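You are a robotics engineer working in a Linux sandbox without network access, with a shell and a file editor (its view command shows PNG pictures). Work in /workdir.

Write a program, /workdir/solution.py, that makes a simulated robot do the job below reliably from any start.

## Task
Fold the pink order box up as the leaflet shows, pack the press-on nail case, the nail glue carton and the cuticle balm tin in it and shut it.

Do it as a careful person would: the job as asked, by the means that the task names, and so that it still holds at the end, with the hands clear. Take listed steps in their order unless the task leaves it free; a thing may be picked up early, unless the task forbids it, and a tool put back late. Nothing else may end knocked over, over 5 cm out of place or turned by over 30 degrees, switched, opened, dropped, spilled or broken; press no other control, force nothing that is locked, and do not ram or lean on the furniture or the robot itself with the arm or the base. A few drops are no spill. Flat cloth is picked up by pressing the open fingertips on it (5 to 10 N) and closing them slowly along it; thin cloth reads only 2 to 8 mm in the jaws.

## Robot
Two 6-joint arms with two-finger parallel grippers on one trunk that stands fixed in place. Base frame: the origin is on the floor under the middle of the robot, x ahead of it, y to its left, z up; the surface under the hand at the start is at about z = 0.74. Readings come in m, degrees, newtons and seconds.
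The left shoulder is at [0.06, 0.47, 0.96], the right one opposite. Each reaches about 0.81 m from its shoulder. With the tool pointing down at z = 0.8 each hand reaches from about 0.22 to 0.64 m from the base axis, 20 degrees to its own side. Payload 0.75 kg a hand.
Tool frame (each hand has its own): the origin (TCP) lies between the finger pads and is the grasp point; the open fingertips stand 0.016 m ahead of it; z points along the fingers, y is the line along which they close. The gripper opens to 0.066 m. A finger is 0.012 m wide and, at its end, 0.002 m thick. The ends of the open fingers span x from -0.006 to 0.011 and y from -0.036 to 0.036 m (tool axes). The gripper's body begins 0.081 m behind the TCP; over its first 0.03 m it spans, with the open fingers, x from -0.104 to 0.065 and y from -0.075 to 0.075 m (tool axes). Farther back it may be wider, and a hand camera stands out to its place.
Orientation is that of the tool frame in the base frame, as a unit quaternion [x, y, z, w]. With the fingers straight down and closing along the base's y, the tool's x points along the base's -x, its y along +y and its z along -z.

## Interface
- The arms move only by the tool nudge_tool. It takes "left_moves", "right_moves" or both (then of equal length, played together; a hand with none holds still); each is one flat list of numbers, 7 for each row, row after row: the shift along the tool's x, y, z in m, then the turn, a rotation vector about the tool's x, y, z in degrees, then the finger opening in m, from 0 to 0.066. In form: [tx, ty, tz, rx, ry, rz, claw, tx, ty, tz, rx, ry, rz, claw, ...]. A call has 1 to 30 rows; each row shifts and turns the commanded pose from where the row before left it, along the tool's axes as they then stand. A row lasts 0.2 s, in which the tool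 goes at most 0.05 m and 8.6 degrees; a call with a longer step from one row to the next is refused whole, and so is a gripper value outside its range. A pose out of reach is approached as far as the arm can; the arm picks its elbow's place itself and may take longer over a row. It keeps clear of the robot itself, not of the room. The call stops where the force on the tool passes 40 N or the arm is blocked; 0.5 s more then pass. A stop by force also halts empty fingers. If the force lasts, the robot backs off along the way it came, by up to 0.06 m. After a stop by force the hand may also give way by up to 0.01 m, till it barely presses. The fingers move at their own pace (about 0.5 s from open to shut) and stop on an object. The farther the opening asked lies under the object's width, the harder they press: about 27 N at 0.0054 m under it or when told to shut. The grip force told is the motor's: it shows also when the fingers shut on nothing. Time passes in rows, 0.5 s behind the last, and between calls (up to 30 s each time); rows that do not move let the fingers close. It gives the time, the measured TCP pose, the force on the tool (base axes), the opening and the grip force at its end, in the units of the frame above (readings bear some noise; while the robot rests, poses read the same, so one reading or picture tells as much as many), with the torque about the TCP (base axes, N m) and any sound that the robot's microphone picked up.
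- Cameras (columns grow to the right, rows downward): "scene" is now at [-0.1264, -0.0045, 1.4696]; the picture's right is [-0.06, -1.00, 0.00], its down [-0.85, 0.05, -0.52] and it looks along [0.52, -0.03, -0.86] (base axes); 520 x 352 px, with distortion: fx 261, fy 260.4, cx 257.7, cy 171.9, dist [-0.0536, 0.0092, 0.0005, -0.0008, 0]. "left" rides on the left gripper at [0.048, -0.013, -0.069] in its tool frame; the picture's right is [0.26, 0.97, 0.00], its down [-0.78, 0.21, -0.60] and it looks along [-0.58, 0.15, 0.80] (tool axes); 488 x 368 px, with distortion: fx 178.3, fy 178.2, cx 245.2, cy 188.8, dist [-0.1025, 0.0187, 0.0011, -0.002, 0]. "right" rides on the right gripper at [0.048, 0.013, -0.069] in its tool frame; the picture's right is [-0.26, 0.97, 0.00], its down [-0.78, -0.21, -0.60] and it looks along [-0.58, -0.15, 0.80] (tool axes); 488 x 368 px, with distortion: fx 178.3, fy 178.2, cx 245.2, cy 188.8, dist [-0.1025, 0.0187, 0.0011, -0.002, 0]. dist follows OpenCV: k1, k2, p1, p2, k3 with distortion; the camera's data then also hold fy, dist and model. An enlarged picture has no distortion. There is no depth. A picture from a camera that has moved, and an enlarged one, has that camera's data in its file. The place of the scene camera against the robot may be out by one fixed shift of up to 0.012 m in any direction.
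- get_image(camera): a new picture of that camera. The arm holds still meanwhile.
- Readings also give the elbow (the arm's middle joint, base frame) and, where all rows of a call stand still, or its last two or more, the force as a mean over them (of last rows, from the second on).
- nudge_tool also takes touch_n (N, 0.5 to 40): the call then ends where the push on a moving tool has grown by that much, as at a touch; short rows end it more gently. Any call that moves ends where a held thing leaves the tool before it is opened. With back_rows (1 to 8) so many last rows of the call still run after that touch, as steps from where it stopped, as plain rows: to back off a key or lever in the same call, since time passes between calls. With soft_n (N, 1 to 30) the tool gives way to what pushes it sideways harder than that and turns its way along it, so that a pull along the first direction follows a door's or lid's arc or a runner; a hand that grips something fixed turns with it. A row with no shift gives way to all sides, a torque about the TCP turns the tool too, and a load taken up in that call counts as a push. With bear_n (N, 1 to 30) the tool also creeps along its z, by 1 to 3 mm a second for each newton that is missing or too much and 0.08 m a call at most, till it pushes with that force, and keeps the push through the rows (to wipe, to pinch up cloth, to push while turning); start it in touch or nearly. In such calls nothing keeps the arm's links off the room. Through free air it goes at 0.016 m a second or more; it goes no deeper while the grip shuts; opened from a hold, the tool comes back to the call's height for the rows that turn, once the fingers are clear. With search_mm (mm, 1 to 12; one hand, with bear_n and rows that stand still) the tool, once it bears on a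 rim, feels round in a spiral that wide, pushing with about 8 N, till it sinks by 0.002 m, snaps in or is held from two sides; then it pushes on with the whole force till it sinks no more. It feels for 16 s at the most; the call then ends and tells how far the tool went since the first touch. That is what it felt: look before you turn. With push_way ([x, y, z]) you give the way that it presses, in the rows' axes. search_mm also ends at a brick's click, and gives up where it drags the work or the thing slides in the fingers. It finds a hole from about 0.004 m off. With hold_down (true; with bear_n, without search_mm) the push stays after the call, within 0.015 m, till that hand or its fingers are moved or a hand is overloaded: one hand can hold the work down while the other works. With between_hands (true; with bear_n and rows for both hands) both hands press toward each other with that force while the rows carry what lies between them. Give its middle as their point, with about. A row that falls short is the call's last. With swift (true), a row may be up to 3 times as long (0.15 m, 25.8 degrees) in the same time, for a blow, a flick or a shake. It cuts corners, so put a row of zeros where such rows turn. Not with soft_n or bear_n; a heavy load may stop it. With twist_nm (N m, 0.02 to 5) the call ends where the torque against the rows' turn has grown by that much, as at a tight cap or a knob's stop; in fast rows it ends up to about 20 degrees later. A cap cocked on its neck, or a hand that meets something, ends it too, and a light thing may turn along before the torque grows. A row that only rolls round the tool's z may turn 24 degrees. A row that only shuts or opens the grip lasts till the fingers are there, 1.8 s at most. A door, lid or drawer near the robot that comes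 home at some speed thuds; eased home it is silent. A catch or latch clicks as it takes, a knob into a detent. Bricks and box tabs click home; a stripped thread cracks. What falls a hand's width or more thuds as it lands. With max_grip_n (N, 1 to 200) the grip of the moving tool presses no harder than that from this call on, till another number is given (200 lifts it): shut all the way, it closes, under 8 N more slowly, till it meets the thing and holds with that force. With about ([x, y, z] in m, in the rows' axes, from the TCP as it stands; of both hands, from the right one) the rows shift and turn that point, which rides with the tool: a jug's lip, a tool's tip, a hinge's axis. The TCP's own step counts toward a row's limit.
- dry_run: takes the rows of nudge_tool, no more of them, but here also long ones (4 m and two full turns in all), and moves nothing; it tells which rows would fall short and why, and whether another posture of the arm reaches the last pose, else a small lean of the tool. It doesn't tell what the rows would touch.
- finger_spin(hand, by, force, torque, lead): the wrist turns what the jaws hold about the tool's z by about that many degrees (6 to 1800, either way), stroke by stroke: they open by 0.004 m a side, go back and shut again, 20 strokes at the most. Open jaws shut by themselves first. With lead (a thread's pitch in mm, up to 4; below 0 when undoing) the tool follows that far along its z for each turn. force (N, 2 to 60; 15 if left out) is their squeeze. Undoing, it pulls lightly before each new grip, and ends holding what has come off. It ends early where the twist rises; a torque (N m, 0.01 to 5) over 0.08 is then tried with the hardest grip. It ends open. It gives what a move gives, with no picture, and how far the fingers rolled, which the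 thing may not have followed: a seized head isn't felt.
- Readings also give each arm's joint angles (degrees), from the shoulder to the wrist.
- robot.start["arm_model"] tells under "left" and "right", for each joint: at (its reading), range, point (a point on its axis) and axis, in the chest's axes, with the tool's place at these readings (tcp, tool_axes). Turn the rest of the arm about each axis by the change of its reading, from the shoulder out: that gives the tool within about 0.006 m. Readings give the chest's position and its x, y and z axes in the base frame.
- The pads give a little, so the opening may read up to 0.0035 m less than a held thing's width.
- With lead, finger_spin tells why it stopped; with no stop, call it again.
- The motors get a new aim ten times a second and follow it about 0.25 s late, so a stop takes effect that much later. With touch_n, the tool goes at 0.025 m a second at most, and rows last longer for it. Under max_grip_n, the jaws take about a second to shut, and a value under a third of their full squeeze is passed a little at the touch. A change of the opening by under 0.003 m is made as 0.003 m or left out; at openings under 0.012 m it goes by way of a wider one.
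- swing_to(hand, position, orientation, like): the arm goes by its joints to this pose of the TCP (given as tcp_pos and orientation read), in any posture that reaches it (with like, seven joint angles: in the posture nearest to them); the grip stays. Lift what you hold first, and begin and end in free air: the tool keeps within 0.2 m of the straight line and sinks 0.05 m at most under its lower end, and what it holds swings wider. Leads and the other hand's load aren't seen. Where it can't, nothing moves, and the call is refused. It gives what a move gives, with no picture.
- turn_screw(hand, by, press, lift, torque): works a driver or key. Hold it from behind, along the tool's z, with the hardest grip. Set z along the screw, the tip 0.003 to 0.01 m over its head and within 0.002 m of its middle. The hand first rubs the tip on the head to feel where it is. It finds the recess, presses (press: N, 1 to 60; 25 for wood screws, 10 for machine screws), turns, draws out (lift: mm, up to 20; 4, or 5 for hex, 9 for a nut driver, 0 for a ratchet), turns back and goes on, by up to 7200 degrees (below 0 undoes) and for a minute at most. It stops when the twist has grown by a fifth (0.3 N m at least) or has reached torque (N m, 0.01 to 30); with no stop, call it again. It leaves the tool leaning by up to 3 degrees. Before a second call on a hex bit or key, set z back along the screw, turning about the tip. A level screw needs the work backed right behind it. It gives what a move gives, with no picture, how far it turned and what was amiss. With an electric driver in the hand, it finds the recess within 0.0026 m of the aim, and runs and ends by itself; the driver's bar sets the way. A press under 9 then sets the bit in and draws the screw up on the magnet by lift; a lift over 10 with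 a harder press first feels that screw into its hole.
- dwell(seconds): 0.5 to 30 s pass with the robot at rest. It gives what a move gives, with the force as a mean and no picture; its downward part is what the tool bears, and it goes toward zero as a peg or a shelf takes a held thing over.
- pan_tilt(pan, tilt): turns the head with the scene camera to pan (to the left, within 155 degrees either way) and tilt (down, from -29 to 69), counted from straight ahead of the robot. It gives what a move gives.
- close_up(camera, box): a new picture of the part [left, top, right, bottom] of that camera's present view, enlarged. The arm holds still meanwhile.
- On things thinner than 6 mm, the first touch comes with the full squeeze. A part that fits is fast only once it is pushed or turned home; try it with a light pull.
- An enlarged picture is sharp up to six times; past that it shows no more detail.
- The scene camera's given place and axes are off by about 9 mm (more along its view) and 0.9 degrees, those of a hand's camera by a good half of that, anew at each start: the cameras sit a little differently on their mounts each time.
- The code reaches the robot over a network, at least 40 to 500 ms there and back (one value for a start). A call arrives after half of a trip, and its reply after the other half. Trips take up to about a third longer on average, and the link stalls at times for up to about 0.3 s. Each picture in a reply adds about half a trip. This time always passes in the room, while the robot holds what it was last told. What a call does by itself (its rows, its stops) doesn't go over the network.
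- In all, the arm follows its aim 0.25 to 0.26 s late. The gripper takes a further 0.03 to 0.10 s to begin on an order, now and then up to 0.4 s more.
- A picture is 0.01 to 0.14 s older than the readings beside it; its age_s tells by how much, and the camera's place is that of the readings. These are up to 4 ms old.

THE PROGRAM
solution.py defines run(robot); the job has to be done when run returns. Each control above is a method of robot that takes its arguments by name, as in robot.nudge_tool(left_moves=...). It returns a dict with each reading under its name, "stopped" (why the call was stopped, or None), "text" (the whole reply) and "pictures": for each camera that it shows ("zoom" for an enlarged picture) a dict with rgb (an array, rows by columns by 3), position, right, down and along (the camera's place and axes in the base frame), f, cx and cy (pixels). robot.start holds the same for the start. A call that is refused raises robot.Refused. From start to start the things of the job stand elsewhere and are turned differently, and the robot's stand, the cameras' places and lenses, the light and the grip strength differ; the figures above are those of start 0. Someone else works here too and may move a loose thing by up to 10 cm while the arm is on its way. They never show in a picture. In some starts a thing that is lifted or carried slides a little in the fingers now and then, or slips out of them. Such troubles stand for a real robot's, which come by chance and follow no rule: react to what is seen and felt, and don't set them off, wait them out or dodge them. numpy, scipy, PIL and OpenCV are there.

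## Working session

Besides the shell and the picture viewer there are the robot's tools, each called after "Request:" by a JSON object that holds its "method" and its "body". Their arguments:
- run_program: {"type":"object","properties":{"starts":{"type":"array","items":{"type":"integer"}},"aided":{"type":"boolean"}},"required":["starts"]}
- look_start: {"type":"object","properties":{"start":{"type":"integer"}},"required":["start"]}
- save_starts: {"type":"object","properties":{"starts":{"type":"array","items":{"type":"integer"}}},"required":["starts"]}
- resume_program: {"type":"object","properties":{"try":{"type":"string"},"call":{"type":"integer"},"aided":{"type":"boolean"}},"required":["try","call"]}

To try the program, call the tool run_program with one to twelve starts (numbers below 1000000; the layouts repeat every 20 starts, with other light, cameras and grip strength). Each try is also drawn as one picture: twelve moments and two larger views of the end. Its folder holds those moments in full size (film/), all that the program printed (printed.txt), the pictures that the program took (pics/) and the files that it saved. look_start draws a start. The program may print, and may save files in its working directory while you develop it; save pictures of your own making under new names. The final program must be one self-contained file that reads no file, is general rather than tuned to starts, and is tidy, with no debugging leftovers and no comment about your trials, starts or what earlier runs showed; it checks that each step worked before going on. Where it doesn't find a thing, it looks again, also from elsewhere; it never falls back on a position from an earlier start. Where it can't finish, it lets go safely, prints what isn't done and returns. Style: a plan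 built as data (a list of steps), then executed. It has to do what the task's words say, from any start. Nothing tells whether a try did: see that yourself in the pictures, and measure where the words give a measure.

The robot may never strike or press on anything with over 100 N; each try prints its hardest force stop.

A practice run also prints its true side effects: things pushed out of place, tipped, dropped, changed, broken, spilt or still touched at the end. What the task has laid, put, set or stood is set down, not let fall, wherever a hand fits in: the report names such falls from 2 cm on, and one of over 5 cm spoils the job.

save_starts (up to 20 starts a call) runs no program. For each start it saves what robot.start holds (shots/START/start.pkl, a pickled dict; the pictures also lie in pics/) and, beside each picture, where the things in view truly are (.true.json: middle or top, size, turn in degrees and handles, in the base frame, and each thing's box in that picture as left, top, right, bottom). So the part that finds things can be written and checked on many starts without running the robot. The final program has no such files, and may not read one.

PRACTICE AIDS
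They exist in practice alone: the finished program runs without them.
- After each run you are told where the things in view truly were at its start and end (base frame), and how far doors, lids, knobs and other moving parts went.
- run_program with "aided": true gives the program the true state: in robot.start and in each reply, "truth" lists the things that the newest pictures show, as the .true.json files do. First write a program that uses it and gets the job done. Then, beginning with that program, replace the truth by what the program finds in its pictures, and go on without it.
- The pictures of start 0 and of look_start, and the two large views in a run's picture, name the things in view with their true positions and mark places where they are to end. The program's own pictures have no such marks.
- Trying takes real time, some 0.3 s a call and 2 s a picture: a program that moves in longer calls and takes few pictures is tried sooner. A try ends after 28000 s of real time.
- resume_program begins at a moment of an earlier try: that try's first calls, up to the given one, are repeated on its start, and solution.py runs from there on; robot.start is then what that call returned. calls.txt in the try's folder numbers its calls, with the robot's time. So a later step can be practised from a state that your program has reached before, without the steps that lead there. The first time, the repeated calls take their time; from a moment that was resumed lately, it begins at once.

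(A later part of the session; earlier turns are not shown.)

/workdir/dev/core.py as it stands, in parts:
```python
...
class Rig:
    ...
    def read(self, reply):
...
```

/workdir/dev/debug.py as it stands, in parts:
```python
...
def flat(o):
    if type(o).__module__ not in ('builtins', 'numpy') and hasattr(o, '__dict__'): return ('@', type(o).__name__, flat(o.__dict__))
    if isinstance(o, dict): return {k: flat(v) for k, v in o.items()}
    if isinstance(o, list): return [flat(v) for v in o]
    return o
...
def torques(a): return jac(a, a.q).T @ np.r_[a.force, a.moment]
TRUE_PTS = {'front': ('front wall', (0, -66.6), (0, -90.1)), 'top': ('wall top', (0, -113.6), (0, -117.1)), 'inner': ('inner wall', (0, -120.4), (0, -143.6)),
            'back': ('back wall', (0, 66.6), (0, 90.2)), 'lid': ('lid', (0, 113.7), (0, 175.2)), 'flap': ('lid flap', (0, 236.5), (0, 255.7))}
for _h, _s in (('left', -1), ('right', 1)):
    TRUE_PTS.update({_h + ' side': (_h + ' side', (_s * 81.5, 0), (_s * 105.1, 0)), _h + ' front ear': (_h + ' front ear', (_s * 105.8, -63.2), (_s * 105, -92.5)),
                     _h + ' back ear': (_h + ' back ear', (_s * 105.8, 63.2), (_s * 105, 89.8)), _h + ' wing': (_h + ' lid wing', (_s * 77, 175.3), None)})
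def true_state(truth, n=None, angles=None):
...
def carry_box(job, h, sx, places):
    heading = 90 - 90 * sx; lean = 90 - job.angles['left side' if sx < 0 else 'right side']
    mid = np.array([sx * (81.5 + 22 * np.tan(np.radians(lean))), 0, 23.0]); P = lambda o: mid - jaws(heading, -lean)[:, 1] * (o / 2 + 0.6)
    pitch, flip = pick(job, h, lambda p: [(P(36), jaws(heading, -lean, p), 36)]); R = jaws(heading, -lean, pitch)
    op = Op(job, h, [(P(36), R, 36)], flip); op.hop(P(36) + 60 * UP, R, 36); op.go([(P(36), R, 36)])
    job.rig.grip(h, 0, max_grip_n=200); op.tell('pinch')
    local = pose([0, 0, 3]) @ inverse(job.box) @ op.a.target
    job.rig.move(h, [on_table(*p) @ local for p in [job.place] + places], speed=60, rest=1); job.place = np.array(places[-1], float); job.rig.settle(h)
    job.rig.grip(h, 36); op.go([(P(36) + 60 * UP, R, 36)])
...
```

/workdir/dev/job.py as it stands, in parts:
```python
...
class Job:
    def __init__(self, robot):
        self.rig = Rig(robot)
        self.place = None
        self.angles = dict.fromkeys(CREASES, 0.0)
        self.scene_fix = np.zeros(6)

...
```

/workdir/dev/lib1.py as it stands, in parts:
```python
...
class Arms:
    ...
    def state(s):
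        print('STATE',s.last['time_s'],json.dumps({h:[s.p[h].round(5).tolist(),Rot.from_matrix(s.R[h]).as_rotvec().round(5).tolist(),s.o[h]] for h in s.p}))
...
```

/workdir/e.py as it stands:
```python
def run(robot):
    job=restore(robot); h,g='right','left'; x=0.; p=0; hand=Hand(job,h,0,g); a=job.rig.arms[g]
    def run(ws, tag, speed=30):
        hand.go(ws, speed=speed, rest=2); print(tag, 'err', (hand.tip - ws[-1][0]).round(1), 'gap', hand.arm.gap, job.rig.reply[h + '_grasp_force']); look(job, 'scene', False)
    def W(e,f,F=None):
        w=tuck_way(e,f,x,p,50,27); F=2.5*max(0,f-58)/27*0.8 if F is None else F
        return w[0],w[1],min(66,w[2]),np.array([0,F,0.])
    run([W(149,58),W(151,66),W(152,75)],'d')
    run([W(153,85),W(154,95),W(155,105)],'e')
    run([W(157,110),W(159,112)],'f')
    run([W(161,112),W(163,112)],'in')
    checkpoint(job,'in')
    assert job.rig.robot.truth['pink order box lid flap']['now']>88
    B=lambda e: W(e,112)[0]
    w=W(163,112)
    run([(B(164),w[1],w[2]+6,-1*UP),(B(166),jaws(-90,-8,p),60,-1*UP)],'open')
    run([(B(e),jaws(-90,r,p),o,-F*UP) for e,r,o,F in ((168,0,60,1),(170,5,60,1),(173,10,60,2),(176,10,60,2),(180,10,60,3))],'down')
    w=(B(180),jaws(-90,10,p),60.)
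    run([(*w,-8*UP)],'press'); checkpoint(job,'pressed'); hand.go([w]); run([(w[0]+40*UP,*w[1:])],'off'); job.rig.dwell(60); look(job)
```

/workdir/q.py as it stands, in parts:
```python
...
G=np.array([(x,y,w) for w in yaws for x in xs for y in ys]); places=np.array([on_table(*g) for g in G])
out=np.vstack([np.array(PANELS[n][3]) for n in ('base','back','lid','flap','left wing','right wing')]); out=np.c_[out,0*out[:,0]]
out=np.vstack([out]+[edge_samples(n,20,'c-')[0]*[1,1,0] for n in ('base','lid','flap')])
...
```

```bash
mkdir -p /workdir/src && cd /workdir
cat > src/10_geometry.py <<'E'
"""Folds the pink order box as its leaflet shows, packs the three articles and shuts it.

The flat blank first serves to calibrate arms and cameras. Then the steps of PLAN, at the end of this file, are
taken in their order. Each step tells from the measured state of the box which tasks are left. For a task one hand
holds the box down and the other works on it; the box is moved first where they could not reach.

Lengths are in millimetres, angles in degrees and forces in newtons; only the calls to the robot use metres.
The box's axes: x to its right, y from the front wall to the lid, z up from the table.
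"""
import itertools
import re
from collections import namedtuple

import cv2
import numpy as np
from scipy.optimize import least_squares
from scipy.spatial.transform import Rotation

TABLE_Z = 740.0
OPEN = 66.0
HANDS = ("left", "right")
X, Y, UP = np.eye(3)
NONE = np.zeros(3)


class Trouble(Exception):
    """Something could not be done as planned."""


# ---------------------------------------------------------------- geometry

def cos(a):
    return np.cos(np.radians(a))


def sin(a):
    return np.sin(np.radians(a))


def rot_x(a):
    return np.array([[1, 0, 0], [0, cos(a), -sin(a)], [0, sin(a), cos(a)]])


def rot_y(a):
    return np.array([[cos(a), 0, sin(a)], [0, 1, 0], [-sin(a), 0, cos(a)]])


def rot_z(a):
    return np.array([[cos(a), -sin(a), 0], [sin(a), cos(a), 0], [0, 0, 1]])


def rot_vec(v):
    return cv2.Rodrigues(np.radians(np.asarray(v, float)))[0]


def turn_of(R):
    return Rotation.from_matrix(R).as_rotvec(degrees=True)


def heading_of(v):
    return np.degrees(np.arctan2(v[1], v[0]))


def wrap(a):
    return (a + 180.0) % 360.0 - 180.0


def unit(v):
    return v / (np.linalg.norm(v, axis=-1, keepdims=True) + 1e-9)


def dot(a, b):
    return np.sum(a * b, -1)


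def pose(p=NONE, R=np.eye(3)):
    T = np.eye(4)
    T[:3, :3], T[:3, 3] = R, p
    return T


def inverse(T):
    return np.linalg.inv(T)


def carry(T, points):
    """The points as moved by T, or by each of an array of motions."""
    shift = T[:3, 3] if T.ndim == 2 else T[..., None, :3, 3]
    return np.asarray(points, T.dtype) @ np.swapaxes(T[..., :3, :3], -1, -2) + shift


def nudged(T, x):
    """T shifted by x[:3] and turned by x[3:], both in its own axes."""
    return T @ pose(x[:3], rot_vec(x[3:6]))


def raised(T, height):
    return pose(height * UP) @ T


def blend(A, B, t):
    return pose(A[:3, 3] * (1 - t) + B[:3, 3] * t, A[:3, :3] @ rot_vec(t * turn_of(A[:3, :3].T @ B[:3, :3])))


def about(point, axis, angle):
    """The turn about a line by an angle, or by each of an array of angles."""
    K = np.zeros((4, 4))
    K[:3, :3] = np.cross(np.eye(3), axis)
    K[:3, 3] = -K[:3, :3] @ point
    angle = np.asarray(angle, float)[..., None, None]
    return np.eye(4) + sin(angle) * K + (1 - cos(angle)) * (K @ K)


def on_table(place):
    """The frame of a thing that lies at (x, y, yaw), or of each of an array of places."""
    place = np.asarray(place, float)
    T = about(NONE, UP, place[..., 2])
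    T[..., :2, 3], T[..., 2, 3] = place[..., :2], TABLE_Z
    return T


def grid(*axes):
    """All combinations of the values, one in each row."""
    return np.stack(np.meshgrid(*axes, indexing="ij"), -1).reshape(-1, len(axes)).astype(float)


def steps(first, last, step):
    """From first to last in even steps of about that size."""
    return np.linspace(first, last, int(np.ceil(abs(last - first) / step)) + 1)
E
cat > src/30_box.py <<'E'
# ---------------------------------------------------------------- the box

CARD = 3.0
SIDE_X, WALL_Y, EAR_Y, WALL = 81.5, 66.6, 63.2, 47.1
WING_X, FLAP_Y, EDGE_Y = 77.0, 236.5, 274.9
SIDES = {"left": -1, "right": 1}

Panel = namedtuple("Panel", "parent at axis outline edges")


def _panels():
    """The flat blank. Of the edges of each outline, c marks the cut ones and - the creases."""
    def both(*half):
        return [*half, *((-x, y) for x, y in half[::-1])]

    panels = {
        "base": Panel(None, (0, 0), X, both((81.5, -66.6), (81.5, 66.6)), "----"),
        "front": Panel("base", (0, -66.6), -X, both((81.5, -113.6), (81.5, -66.6)), "c-c-"),
        "top": Panel("front", (0, -113.6), -X, both((78.6, -120.4), (78.6, -113.6)), "c-c-"),
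        "inner": Panel("top", (0, -120.4), -X,
                       both((27, -163.8), (29, -166.9), (60, -166.9), (62, -163.8), (76.1, -163.8), (78.6, -120.4)), "ccccc-cccccc"),
        "back": Panel("base", (0, 66.6), X, both((81.5, 66.6), (81.5, 113.7)), "c-c-"),
        "lid": Panel("back", (0, 113.7), X, both((77, 113.7), (77, 236.5)), "----"),
        "flap": Panel("lid", (0, 236.5), X, both((71.2, 236.5), (60.8, 274.9)), "ccc-")}
    for side, s in SIDES.items():
        for name, parent, at, axis, outline, edges in (
                ("side", "base", (81.5, 0), -s * Y, [(81.5, -63.2), (128.7, -63.2), (128.7, 63.2), (81.5, 63.2)], "-c--"),
                ("front ear", side + " side", (0, -63.2), -X,
                 [(83.2, -121.8), (117, -121.8), (126.8, -101), (126.8, -63.2), (83.2, -63.2)], "ccc-c"),
                ("back ear", side + " side", (0, 63.2), X,
                 [(83.2, 63.2), (126.6, 63.2), (126.6, 98), (117, 116.5), (83.2, 116.5)], "-cccc"),
                ("wing", "lid", (77, 0), -s * Y,
                 [(77, 119), (87, 122.5), (97, 131.6), (108, 148), (115.6, 163), (115.6, 215.2), (77, 229.3)], "cccccc-")):
            panels[f"{side} {name}"] = Panel(parent, (s * at[0], at[1]), axis, [(s * x, y) for x, y in outline], edges)
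    return panels


PANELS = _panels()
CREASES = list(PANELS)[1:]


def panel_poses(angles):
    """For each panel the motion that takes it from the flat blank to where it is."""
    poses = {"base": np.eye(4)}
    for name in CREASES:
        panel = PANELS[name]
        poses[name] = poses[panel.parent] @ about([*panel.at, CARD / 2], panel.axis, angles.get(name, 0.0))
    return poses


def on_panel(angles, name, x, y, z=CARD / 2):
    """Where a point of the flat blank has got to."""
    return carry(panel_poses(angles)[name], [x, y, z])


def carried_by(name):
    """A panel and those that turn with it."""
    names = [name]
    for other in CREASES:
        if PANELS[other].parent in names:
            names.append(other)
    return names


def _edge_samples(step=6.0):
    """Points along all edges, half way through the card: their panel, place, outward normal and whether it is cut."""
    rows = []
    for k, panel in enumerate(PANELS.values()):
        outline = np.array([(x, y, CARD / 2) for x, y in panel.outline])
        for a, b, kind in zip(outline, np.roll(outline, -1, 0), panel.edges):
            length, normal = np.linalg.norm(b - a), np.cross(unit(b - a), UP)
            count = int((length - 2) / step)
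            rows += [(k, a + (b - a) * (2 + (i + 0.5) / count * (length - 4)) / length,
                      normal * np.sign(normal @ (a - outline.mean(0))), kind == "c") for i in range(count)]
    return [np.array(column) for column in zip(*rows)]


def _panel_chart():
    chart = np.full((2 * CHART_MIDDLE, 2 * CHART_MIDDLE), -1, np.int16)
    for k, panel in enumerate(PANELS.values()):
        cv2.fillPoly(chart, [np.round((np.array(panel.outline) + CHART_MIDDLE)[:, ::-1] * 16).astype(np.int32)], k, shift=4)
    return chart


def panel_at(points):
    """The number of the panel at each point of the flat blank, or -1."""
    cell = np.clip(points[..., :2] + CHART_MIDDLE + 0.5, 0, 2 * CHART_MIDDLE - 1).astype(np.int16)
    return PANEL_CHART[cell[..., 0], cell[..., 1]]


CHART_MIDDLE = 300
PANEL_CHART = _panel_chart()
EDGE_PANEL, EDGE_POINT, EDGE_OUT, EDGE_CUT = _edge_samples()
ON_RIM = EDGE_CUT & (panel_at(EDGE_POINT + 4 * EDGE_OUT) < 0) & (panel_at(EDGE_POINT + 9 * EDGE_OUT) < 0)
RIM_POINTS, RIM_NORMALS = EDGE_POINT[ON_RIM] + CARD / 2 * UP, EDGE_OUT[ON_RIM]
FACE_POINT = grid(np.arange(-120, 121, 20), np.arange(-150, 271, 20), [CARD / 2])
CARD_POINT = np.vstack([EDGE_POINT[::2], FACE_POINT[panel_at(FACE_POINT) >= 0]])
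CARD_PANEL = np.r_[EDGE_PANEL[::2], panel_at(FACE_POINT)[panel_at(FACE_POINT) >= 0]]


def card_points(angles):
    """Points all over the card, in the box's axes."""
    poses = np.array(list(panel_poses(angles).values()))[CARD_PANEL]
    return np.einsum("nij,nj->ni", poses[:, :3, :3], CARD_POINT) + poses[:, :3, 3]


def raised_points(angles):
    points = card_points(angles)
    return points[points[:, 2] > 8]
E
cat > src/40_pictures.py <<'E'
# ---------------------------------------------------------------- pictures

class Picture:
    """One picture with its lens. Camera poses have x to the right, y down and z along the view."""

    def __init__(self, data):
        self.rgb = np.asarray(data["rgb"])
        self.size = np.array(self.rgb.shape[1::-1])
        self.focal = np.array([data["f"], data.get("fy", data["f"])], float)
        self.centre = np.array([data["cx"], data["cy"]], float)
        self.dist = np.array(data.get("dist", np.zeros(5)), float)
        axes = np.stack([data["right"], data["down"], data["along"]], 1)
        self.given = pose(np.array(data["position"]) * 1000, Rotation.from_matrix(axes).as_matrix())
        self.camera = self.given
        self.free = np.ones(self.rgb.shape[:2], np.float32)

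    @property
    def grey(self):
        return self.rgb.astype(np.float32).mean(2)

    @property
    def magenta(self):
        return self.rgb.astype(np.float32) @ np.array([1, -2, 1], np.float32)

    def project(self, points, camera=None):
        """Pixels of the points, and which of them lie in the picture."""
        d = carry(inverse(self.camera if camera is None else camera), points)
        x, y = np.moveaxis(d[..., :2] / np.maximum(d[..., 2:], 0.1), -1, 0)
        k1, k2, p1, p2, _ = self.dist
        r2 = x * x + y * y
        gain = 1 + k1 * np.minimum(r2, 4) + k2 * np.minimum(r2, 4) ** 2
        uv = np.stack([x * gain + 2 * p1 * x * y + p2 * (r2 + 2 * x * x), y * gain + p1 * (r2 + 2 * y * y) + 2 * p2 * x * y], -1)
        uv = np.clip(uv * self.focal + self.centre, -3000, 3000)
        return uv, (d[..., 2] > 10) & (r2 < 4) & np.all((uv > 3) & (uv < self.size - 4), -1)

    def pixels_per_mm(self, point):
        return self.focal[0] / np.linalg.norm(point - self.camera[:3, 3])

    @staticmethod
    def at_pixels(layer, uv):
        rows = uv.astype(np.float32).reshape(-1, *uv.shape[-2:])
        return cv2.remap(layer, rows, None, cv2.INTER_LINEAR).reshape(uv.shape[:-1] + layer.shape[2:])

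    def at_points(self, layer, points):
        """A layer's values where the points are seen; zero outside the picture."""
        uv, seen = self.project(points)
        return self.at_pixels(layer, np.where(seen[..., None], uv, -9))

    def top_view(self, xs, ys, z, layer=None):
        """The level plane at height z, as an array [x, y]."""
        layer = self.rgb.astype(np.float32) if layer is None else layer
        return self.at_points(layer, grid(xs, ys, [z]).reshape(len(xs), len(ys), 3))

    def mask_out(self, solids):
        """Mark as not free what the solids, each given by its corners, may cover."""
        for corners in solids:
            if carry(inverse(self.camera), corners)[:, 2].min() > 10:
                hull = cv2.convexHull(self.project(corners)[0].astype(np.int32))
                cv2.fillConvexPoly(self.free, hull, 0.0)

    def profiles(self, layers, points, along, outward, reach):
        """Cuts through the layers across the picture of each edge point, at half-pixel steps."""
        uv, seen = self.project(points)
        t = unit(self.project(points + 0.5 * along)[0] - uv)
        n = np.stack([t[:, 1], -t[:, 0]], 1)
        n *= np.where(dot(self.project(points + 0.5 * outward)[0] - uv, n) < 0, -1, 1)[:, None]
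        across = np.arange(-reach - 4, reach + 4.01, 0.5)[:, None, None] * n[:, None, None]
        spots = uv[:, None, None] + across + np.array([-1.5, 0, 1.5])[:, None] * t[:, None, None]
        return uv, n, seen, [self.at_pixels(layer, spots).mean(2) for layer in layers]


def shifted(cuts, by):
    return cuts[:, 8 + by:cuts.shape[1] - 8 + by]


def drop(cuts):
    return shifted(cuts, -2) - shifted(cuts, 2) + 0.5 * (shifted(cuts, -1) - shifted(cuts, 1))


def best_peak(score, allowed=True):
    """For each row, how many columns from the middle its highest allowed peak lies, and its height."""
    peak = np.zeros(score.shape, bool)
    peak[:, 1:-1] = (score[:, 1:-1] >= score[:, :-2]) & (score[:, 1:-1] >= score[:, 2:])
    height = np.where(peak & allowed, score, 0)
    rows, k = np.arange(len(score)), np.clip(height.argmax(1), 1, score.shape[1] - 2)
    a, b, c = score[rows, k - 1], score[rows, k], score[rows, k + 1]
    return k + np.clip(0.5 * (a - c) / np.minimum(a - 2 * b + c, -1e-3), -1, 1) - (score.shape[1] - 1) / 2, height.max(1)


def pink_mask(view):
    grey = view.mean(2)
    return (view @ np.array([1, -2, 1], np.float32) > np.minimum(0.18 * grey, 22)) & (grey > 60) & (view[..., 0] > view[..., 2])


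def find_flat_blank(picture, near=None):
    """Rough place of the flat blank and the share of it that was seen, by trying its outline at every turn."""
    step, half = 4.0, 76
    if near is None:
        xs, ys, yaws = np.arange(-200, 1100, step), np.arange(-950, 950, step), np.arange(-180, 180, 3.0)
    else:
        around = np.arange(-half - 14, half + 15) * step
        xs, ys, yaws = near[0] + around, near[1] + around, near[2] + np.arange(-8, 9, 2.0)
    view = picture.top_view(xs, ys, TABLE_Z + CARD)
    votes = np.where(pink_mask(view), 1, np.where(view.mean(2) > 70, -1, 0)).astype(np.float32)
    cells = grid(*2 * [np.arange(-half, half + 1) * step])
    place, share = near, 0.0
    for yaw in yaws:
        shape = (panel_at(cells @ rot_z(yaw)[:2, :2]) >= 0).reshape(2 * half + 1, -1).astype(np.uint8)
        rim = cv2.dilate(shape, np.ones((9, 9), np.uint8)) - shape
        score = cv2.matchTemplate(votes, shape.astype(np.float32) - rim, cv2.TM_CCORR) / shape.sum()
        i, j = np.unravel_index(score.argmax(), score.shape)
        if score[i, j] > share:
            place, share = np.array([xs[i + half], ys[j + half], yaw]), score[i, j]
    return place, share
E
cat > src/55_tracking.py <<'E'
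# ---------------------------------------------------------------- following the box as it is folded

Edges = namedtuple("Edges", "point across half band backed usable")


class BoxFit:
    """Fits the box's place and crease angles to pictures, by the edges where its pink ends.

    A state is (x, y, yaw) followed by the angles of CREASES. Cut edges show as bands that are not pink."""

    def __init__(self, pictures, place, angles):
        self.pictures, self.layers = pictures, {}
        self.state = np.r_[place, [angles[name] for name in CREASES]]
        self.spread, self.support = np.full(len(self.state), np.inf), 0.0

    @property
    def place(self):
        return self.state[:3].copy()

    @property
    def angles(self):
        return dict(zip(CREASES, self.state[3:].tolist()))

    def pinkness(self, picture, scale):
        if (picture, scale) not in self.layers:
            zoom = picture.pixels_per_mm(on_table(self.place)[:3, 3])
            pink = np.maximum(cv2.GaussianBlur(picture.magenta, (0, 0), 0.5 * scale * zoom), -25)
            level = cv2.GaussianBlur(cv2.dilate(pink, np.ones((int(12 * zoom) | 1,) * 2)), (0, 0), 4 * zoom)
            self.layers[picture, scale] = pink / np.maximum(level, 40)
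        return self.layers[picture, scale]

    @staticmethod
    def poses(states):
        poses = panel_poses(dict(zip(CREASES, states.T[3:])))
        frame = on_table(states[:, :3])
        return np.stack([frame @ T for T in poses.values()], 1)

    @staticmethod
    def placed(poses, which, vectors, shift=1):
        own = poses[:, EDGE_PANEL[which]]
        return np.einsum("hnij,nj->hni", own[..., :3, :3], vectors[which]) + shift * own[..., :3, 3]

    def edges(self, picture, states, which):
        """How the chosen edge points would look in each of the states."""
        eye, poses = picture.camera[:3, 3], self.poses(states)
        point, out = self.placed(poses, which, EDGE_POINT), self.placed(poses, which, EDGE_OUT, 0)
        normal, ray = poses[:, EDGE_PANEL[which], :3, 2], unit(point - eye)
        across = unit(np.cross(np.cross(normal, out), ray))
        across *= np.where(dot(across, out) < 0, -1, 1)[..., None]
        half = CARD / 2 * np.abs(dot(normal, across))
        band = EDGE_CUT[which] & (dot(out, ray) < 0)
        back = inverse(poses).astype(np.float32)
        start = carry(back, [eye])
        way = carry(back, (point + (half + 2.5)[..., None] * across)[:, None]) - start
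        t = (CARD / 2 - start[..., 2]) / np.where(np.abs(way[..., 2]) < 1e-3, 1e-3, way[..., 2])
        number = np.arange(len(PANELS))[:, None]
        hit = (panel_at(start + t[..., None] * way) == number) & (number != EDGE_PANEL[which]) & (t > 0)
        near = (t - 1) * np.linalg.norm(point - eye, axis=-1)[:, None] < 6
        backed = np.any(hit & ~near, 1)
        usable = ~np.any(hit & near, 1) & (~backed | band & (half > 0.6)) & (picture.at_points(picture.free, point) > 0.9)
        return Edges(point, across, half, band, backed, usable)

    def contrast(self, picture, edges, scale, shift=0.0):
        """How well the picture shows each edge, if it lies that much farther out."""
        layer, gap = self.pinkness(picture, scale), 0.4 + 0.8 * scale

        def at(offset):
            return picture.at_points(layer, edges.point + (offset + shift)[..., None] * edges.across)

        end = np.where(edges.band, -edges.half, edges.half)
        inside, outside = at(end - gap), at(np.where(edges.backed, edges.half, end) + gap)
        ridge = np.minimum(inside, outside) - at(0 * end)
        return np.clip(np.where(edges.backed, ridge, inside - outside), -0.5, 1.2) * edges.usable

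    def search(self, changes, names, scale):
        """Take the best of the changes to the state, as told by the edges of those panels."""
        which = np.flatnonzero(np.isin(EDGE_PANEL, [list(PANELS).index(name) for name in names]))
        which, states = which[::1 + len(which) // 160], self.state + changes
        score = [sum(self.contrast(picture, self.edges(picture, part, which), scale).sum(1) for picture in self.pictures)
                 for part in np.array_split(states, 1 + len(states) // 200)]
        self.state = states[np.argmax(np.concatenate(score))]

    def search_place(self, reach, turn, step, names):
        changes = np.zeros((0, len(self.state)))
        shifts = grid(steps(-reach, reach, step), steps(-reach, reach, step), steps(-turn, turn, 0.45 * step))
        self.search(np.pad(shifts, ((0, 0), (0, changes.shape[1] - 3))), names, max(1.0, 0.6 * step))

    def search_angles(self, ranges, step):
        """Try the angles of a chain of creases over their ranges, all combined."""
        columns = [3 + CREASES.index(name) for name in ranges]
        values = grid(*(steps(low, high, step) for low, high in ranges.values()))
        changes = np.zeros((len(values), len(self.state)))
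        changes[:, columns] = values - self.state[columns]
        self.search(changes, carried_by(next(iter(ranges))), max(1.0, 0.5 * step))

    def refine(self, expected, doubt, reaches=(5, 3, 2, 1.5)):
        """Least squares on the offsets of the nearest edges, with the expected state as a prior."""
        every = np.arange(len(EDGE_POINT))
        for reach in reaches:
            points = self.placed(self.poses(self.state + np.vstack([0 * doubt, 0.1 * np.eye(len(doubt))])), every, EDGE_POINT)
            slopes, offsets, usable = [], [], 0
            for picture in self.pictures:
                edges = self.edges(picture, self.state[None], every)
                score = self.contrast(picture, edges, 1.0, np.arange(-reach - 0.5, reach + 0.6, 0.5)[:, None]).T
                offset, height = best_peak(score)
                found = height > np.where(edges.backed[0], 0.15, 0.25)
                slopes.append(dot(points[1:] - points[0], edges.across).T[found] / 0.1)
                offsets.append(0.5 * offset[found])
                usable += edges.usable.sum()
            J, r, change = np.vstack(slopes), np.concatenate(offsets), np.zeros(len(doubt))
            for _ in range(4):
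                weight = 1 / (1 + ((r - J @ change) / (0.4 * reach)) ** 2)
                known = J.T @ (J * weight[:, None]) + np.diag(doubt ** -2.0)
                change = np.linalg.solve(known, J.T @ (r * weight) + (expected - self.state) / doubt ** 2)
            self.state = self.state + change
        self.spread, self.support = np.sqrt(np.diag(inverse(known))), np.sum(weight > 0.4) / max(usable, 60)

    def run(self, chains=(), lost=False):
        """chains: for each chain of creases that may have changed, {crease: (lowest, highest angle)}."""
        expected, doubt = self.state.copy(), np.r_[100, 100, 50, np.full(len(CREASES), 1.5)]
        moving = {name for chain in chains for name in carried_by(next(iter(chain)))}
        still = [name for name in PANELS if name not in moving]
        if lost:
            self.search_place(140, 45, 14, still)
        self.search_place(20, 9, 5, still)
        for chain in chains:
            cells = np.prod([high - low for low, high in chain.values()])
            self.search_angles(chain, max(1.5, (cells / 1200) ** (1 / len(chain))))
            for name in chain:
                doubt[3 + CREASES.index(name)] = 20.0
        expected = np.where(doubt > 2, self.state, expected)
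        self.refine(expected, doubt)
        return self
E
cat > ld.py <<'E'
import glob,json,pickle,sys,time
import numpy as np
from PIL import Image
def load(upto=99):
    g={'__name__':'sol'}
    for f in sorted(glob.glob('/workdir/src/*.py')):
        if int(f.split('/')[-1][:2])<=upto: exec(compile(open(f).read(),f,'exec'),g)
    return g
globals().update({k:v for k,v in load().items() if not k.startswith('__')})
np.set_printoptions(precision=1,suppress=True,linewidth=170)
def picfile(f):
    d=json.load(open(f[:-4]+'.json')); d['rgb']=np.array(Image.open(f).convert('RGB')); return Picture(d)
def overlay(pic,fit,k=2):
    im=cv2.resize(pic.rgb,None,fx=k,fy=k,interpolation=cv2.INTER_CUBIC); E=fit.edges(pic,fit.state[None],np.arange(len(EDGE_POINT)))
    off=np.where(E.backed,0,np.where(E.band,-E.half,E.half)); uv=pic.project(E.point+off[...,None]*E.across)[0][0]
    for p,u,b in zip(uv,E.usable[0],E.backed[0]):
        if u: cv2.circle(im,tuple(int(round(c*8)) for c in (p+.5)*k-.5),12,(0,255,0) if not b else (0,80,255),-1,cv2.LINE_AA,3)
    return im
def sheet(ims,cols,f='/workdir/v/a.png'):
    h=max(i.shape[0] for i in ims); w=max(i.shape[1] for i in ims); ims=[np.pad(i,((0,h-i.shape[0]),(0,w-i.shape[1]),(0,0))) for i in ims]
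    while len(ims)%cols: ims.append(ims[0]*0)
    Image.fromarray(np.vstack([np.hstack(ims[i:i+cols]) for i in range(0,len(ims),cols)]).astype(np.uint8)).save(f)
E
cat > t.py <<'E'
from ld import *
import re
ck=pickle.load(open('runs/040_start5/ck_364.pkl','rb'))[2]; fix=ck['scene_fix']; print(fix)
NAMES={'front wall':'front','wall top':'top','inner wall':'inner','back wall':'back','lid flap':'flap','left lid wing':'left wing','right lid wing':'right wing'}
def cases(run,A,place):
    fs=sorted(glob.glob(f'runs/{run}_start5/pics/*.png')); L=[l for l in open(f'runs/{run}_start5/printed.txt') if 'SEE' in l]
    fs=fs[-len(L):]; A=dict(A); out=[]
    for f,l in zip(fs,L):
        cam=l.split()[2]; prev=dict(A)
        for part in l.split(cam,1)[1].strip().split('; '):
            m=re.match(r'box \[(.*?), (.*?),.*\] (\S+)',part)
            if m: place=np.array([float(m[1])*1000-6.3,float(m[2])*1000,float(m[3])])
            elif part: n,v=part.rsplit(' ',1); A[NAMES.get(n,n)]=float(v)
        if cam=='scene': out.append((f,place,dict(A),prev))
    return out
Z=dict.fromkeys(CREASES,0.); locked=dict(Z,front=89.4,top=81.6,inner=97.5,**{k:90. for k in CREASES if 'ear' in k or 'side' in k})
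C=cases('039',Z,None)+cases('040',dict(Z,**{'left front ear':-13.4,'left side':87}),None)+cases('045',locked,None)[-1:]+cases('052',locked,np.array([315,-108,-158.]))[-1:]+cases('054',dict(locked,**{'left wing':88.9,'back':39,'lid':30}),np.array([315,-108,-158.]))[-1:]+cases('064',dict(locked,**{'left wing':88.9,'right wing':88.6}),None)[2:3]+cases('068',locked,None)[-1:]
ims=[]
for f,place,A,prev in C:
    p=picfile(f); p.camera=nudged(p.given,fix); t=time.time(); rng=np.random.default_rng(0)
    chains=[]; A0=dict(A)
    for s in SIDES:
        if 5<A[s+' side'] and A['front']<50:
            chains+=[{s+' side':(0,110)},{s+' front ear':(-60,120)},{s+' back ear':(-60,120)}]
            for k in (' side',' front ear',' back ear'): A0[s+k]+=rng.uniform(-10,10)
    if A['back']>3:
        chains+=[{'back':(A['back']-25,A['back']+15),'lid':(A['lid']-15,A['lid']+25)},{'left wing':(0,120)},{'right wing':(0,120)},{'flap':(-10,110)}]
    fit=BoxFit([p],place+[6,-7,3],A0).run(chains)
    print(f[5:],'%.1fs'%(time.time()-t),'sup %.2f'%fit.support,fit.place-place,{k:(round(fit.angles[k]-A[k],1),round(float(fit.spread[3+CREASES.index(k)]),1)) for k in CREASES if abs(fit.angles[k]-A[k])>1.2})
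    ims.append(overlay(p,fit,1))
sheet(ims,4)
E
python3 t.py
```

```text
[  9.5   3.5 -16.7  -0.5   1.    0.2]Traceback (most recent call last):
  File "/workdir/t.py", line 28, in <module>
    fit=BoxFit([p],place+[6,-7,3],A0).run(chains)
  File "/workdir/src/55_tracking.py", line 125, in run
    self.search_place(20, 9, 5, still)
    ~~~~~~~~~~~~~~~~~^^^^^^^^^^^^^^^^^
  File "/workdir/src/55_tracking.py", line 86, in search_place
    self.search(np.pad(shifts, ((0, 0), (0, changes.shape[1] - 3))), names, max(1.0, 0.6 * step))
    ~~~~~~~~~~~^^^^^^^^^^^^^^^^^^^^^^^^^^^^^^^^^^^^^^^^^^^^^^^^^^^^^^^^^^^^^^^^^^^^^^^^^^^^^^^^^^
  File "/workdir/src/55_tracking.py", line 79, in search
    score = [sum(self.contrast(picture, self.edges(picture, part, which), scale).sum(1) for picture in self.pictures)
             ~~~^^^^^^^^^^^^^^^^^^^^^^^^^^^^^^^^^^^^^^^^^^^^^^^^^^^^^^^^^^^^^^^^^^^^^^^^^^^^^^^^^^^^^^^^^^^^^^^^^^^^^
  File "/workdir/src/55_tracking.py", line 79, in <genexpr>
    score = [sum(self.contrast(picture, self.edges(picture, part, which), scale).sum(1) for picture in self.pictures)
                                        ~~~~~~~~~~^^^^^^^^^^^^^^^^^^^^^^
  File "/workdir/src/55_tracking.py", line 48, in edges
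    across = unit(np.cross(np.cross(normal, out), ray))
                           ~~~~~~~~^^^^^^^^^^^^^
    shape = broadcast(a[..., 0], b[..., 0]).shape
            ~~~~~~~~~^^^^^^^^^^^^^^^^^^^^^^
ValueError: shape mismatch: objects cannot be broadcast to a single shape.  Mismatch is between arg 0 with shape (139, 183) and arg 1 with shape (183, 139).
```

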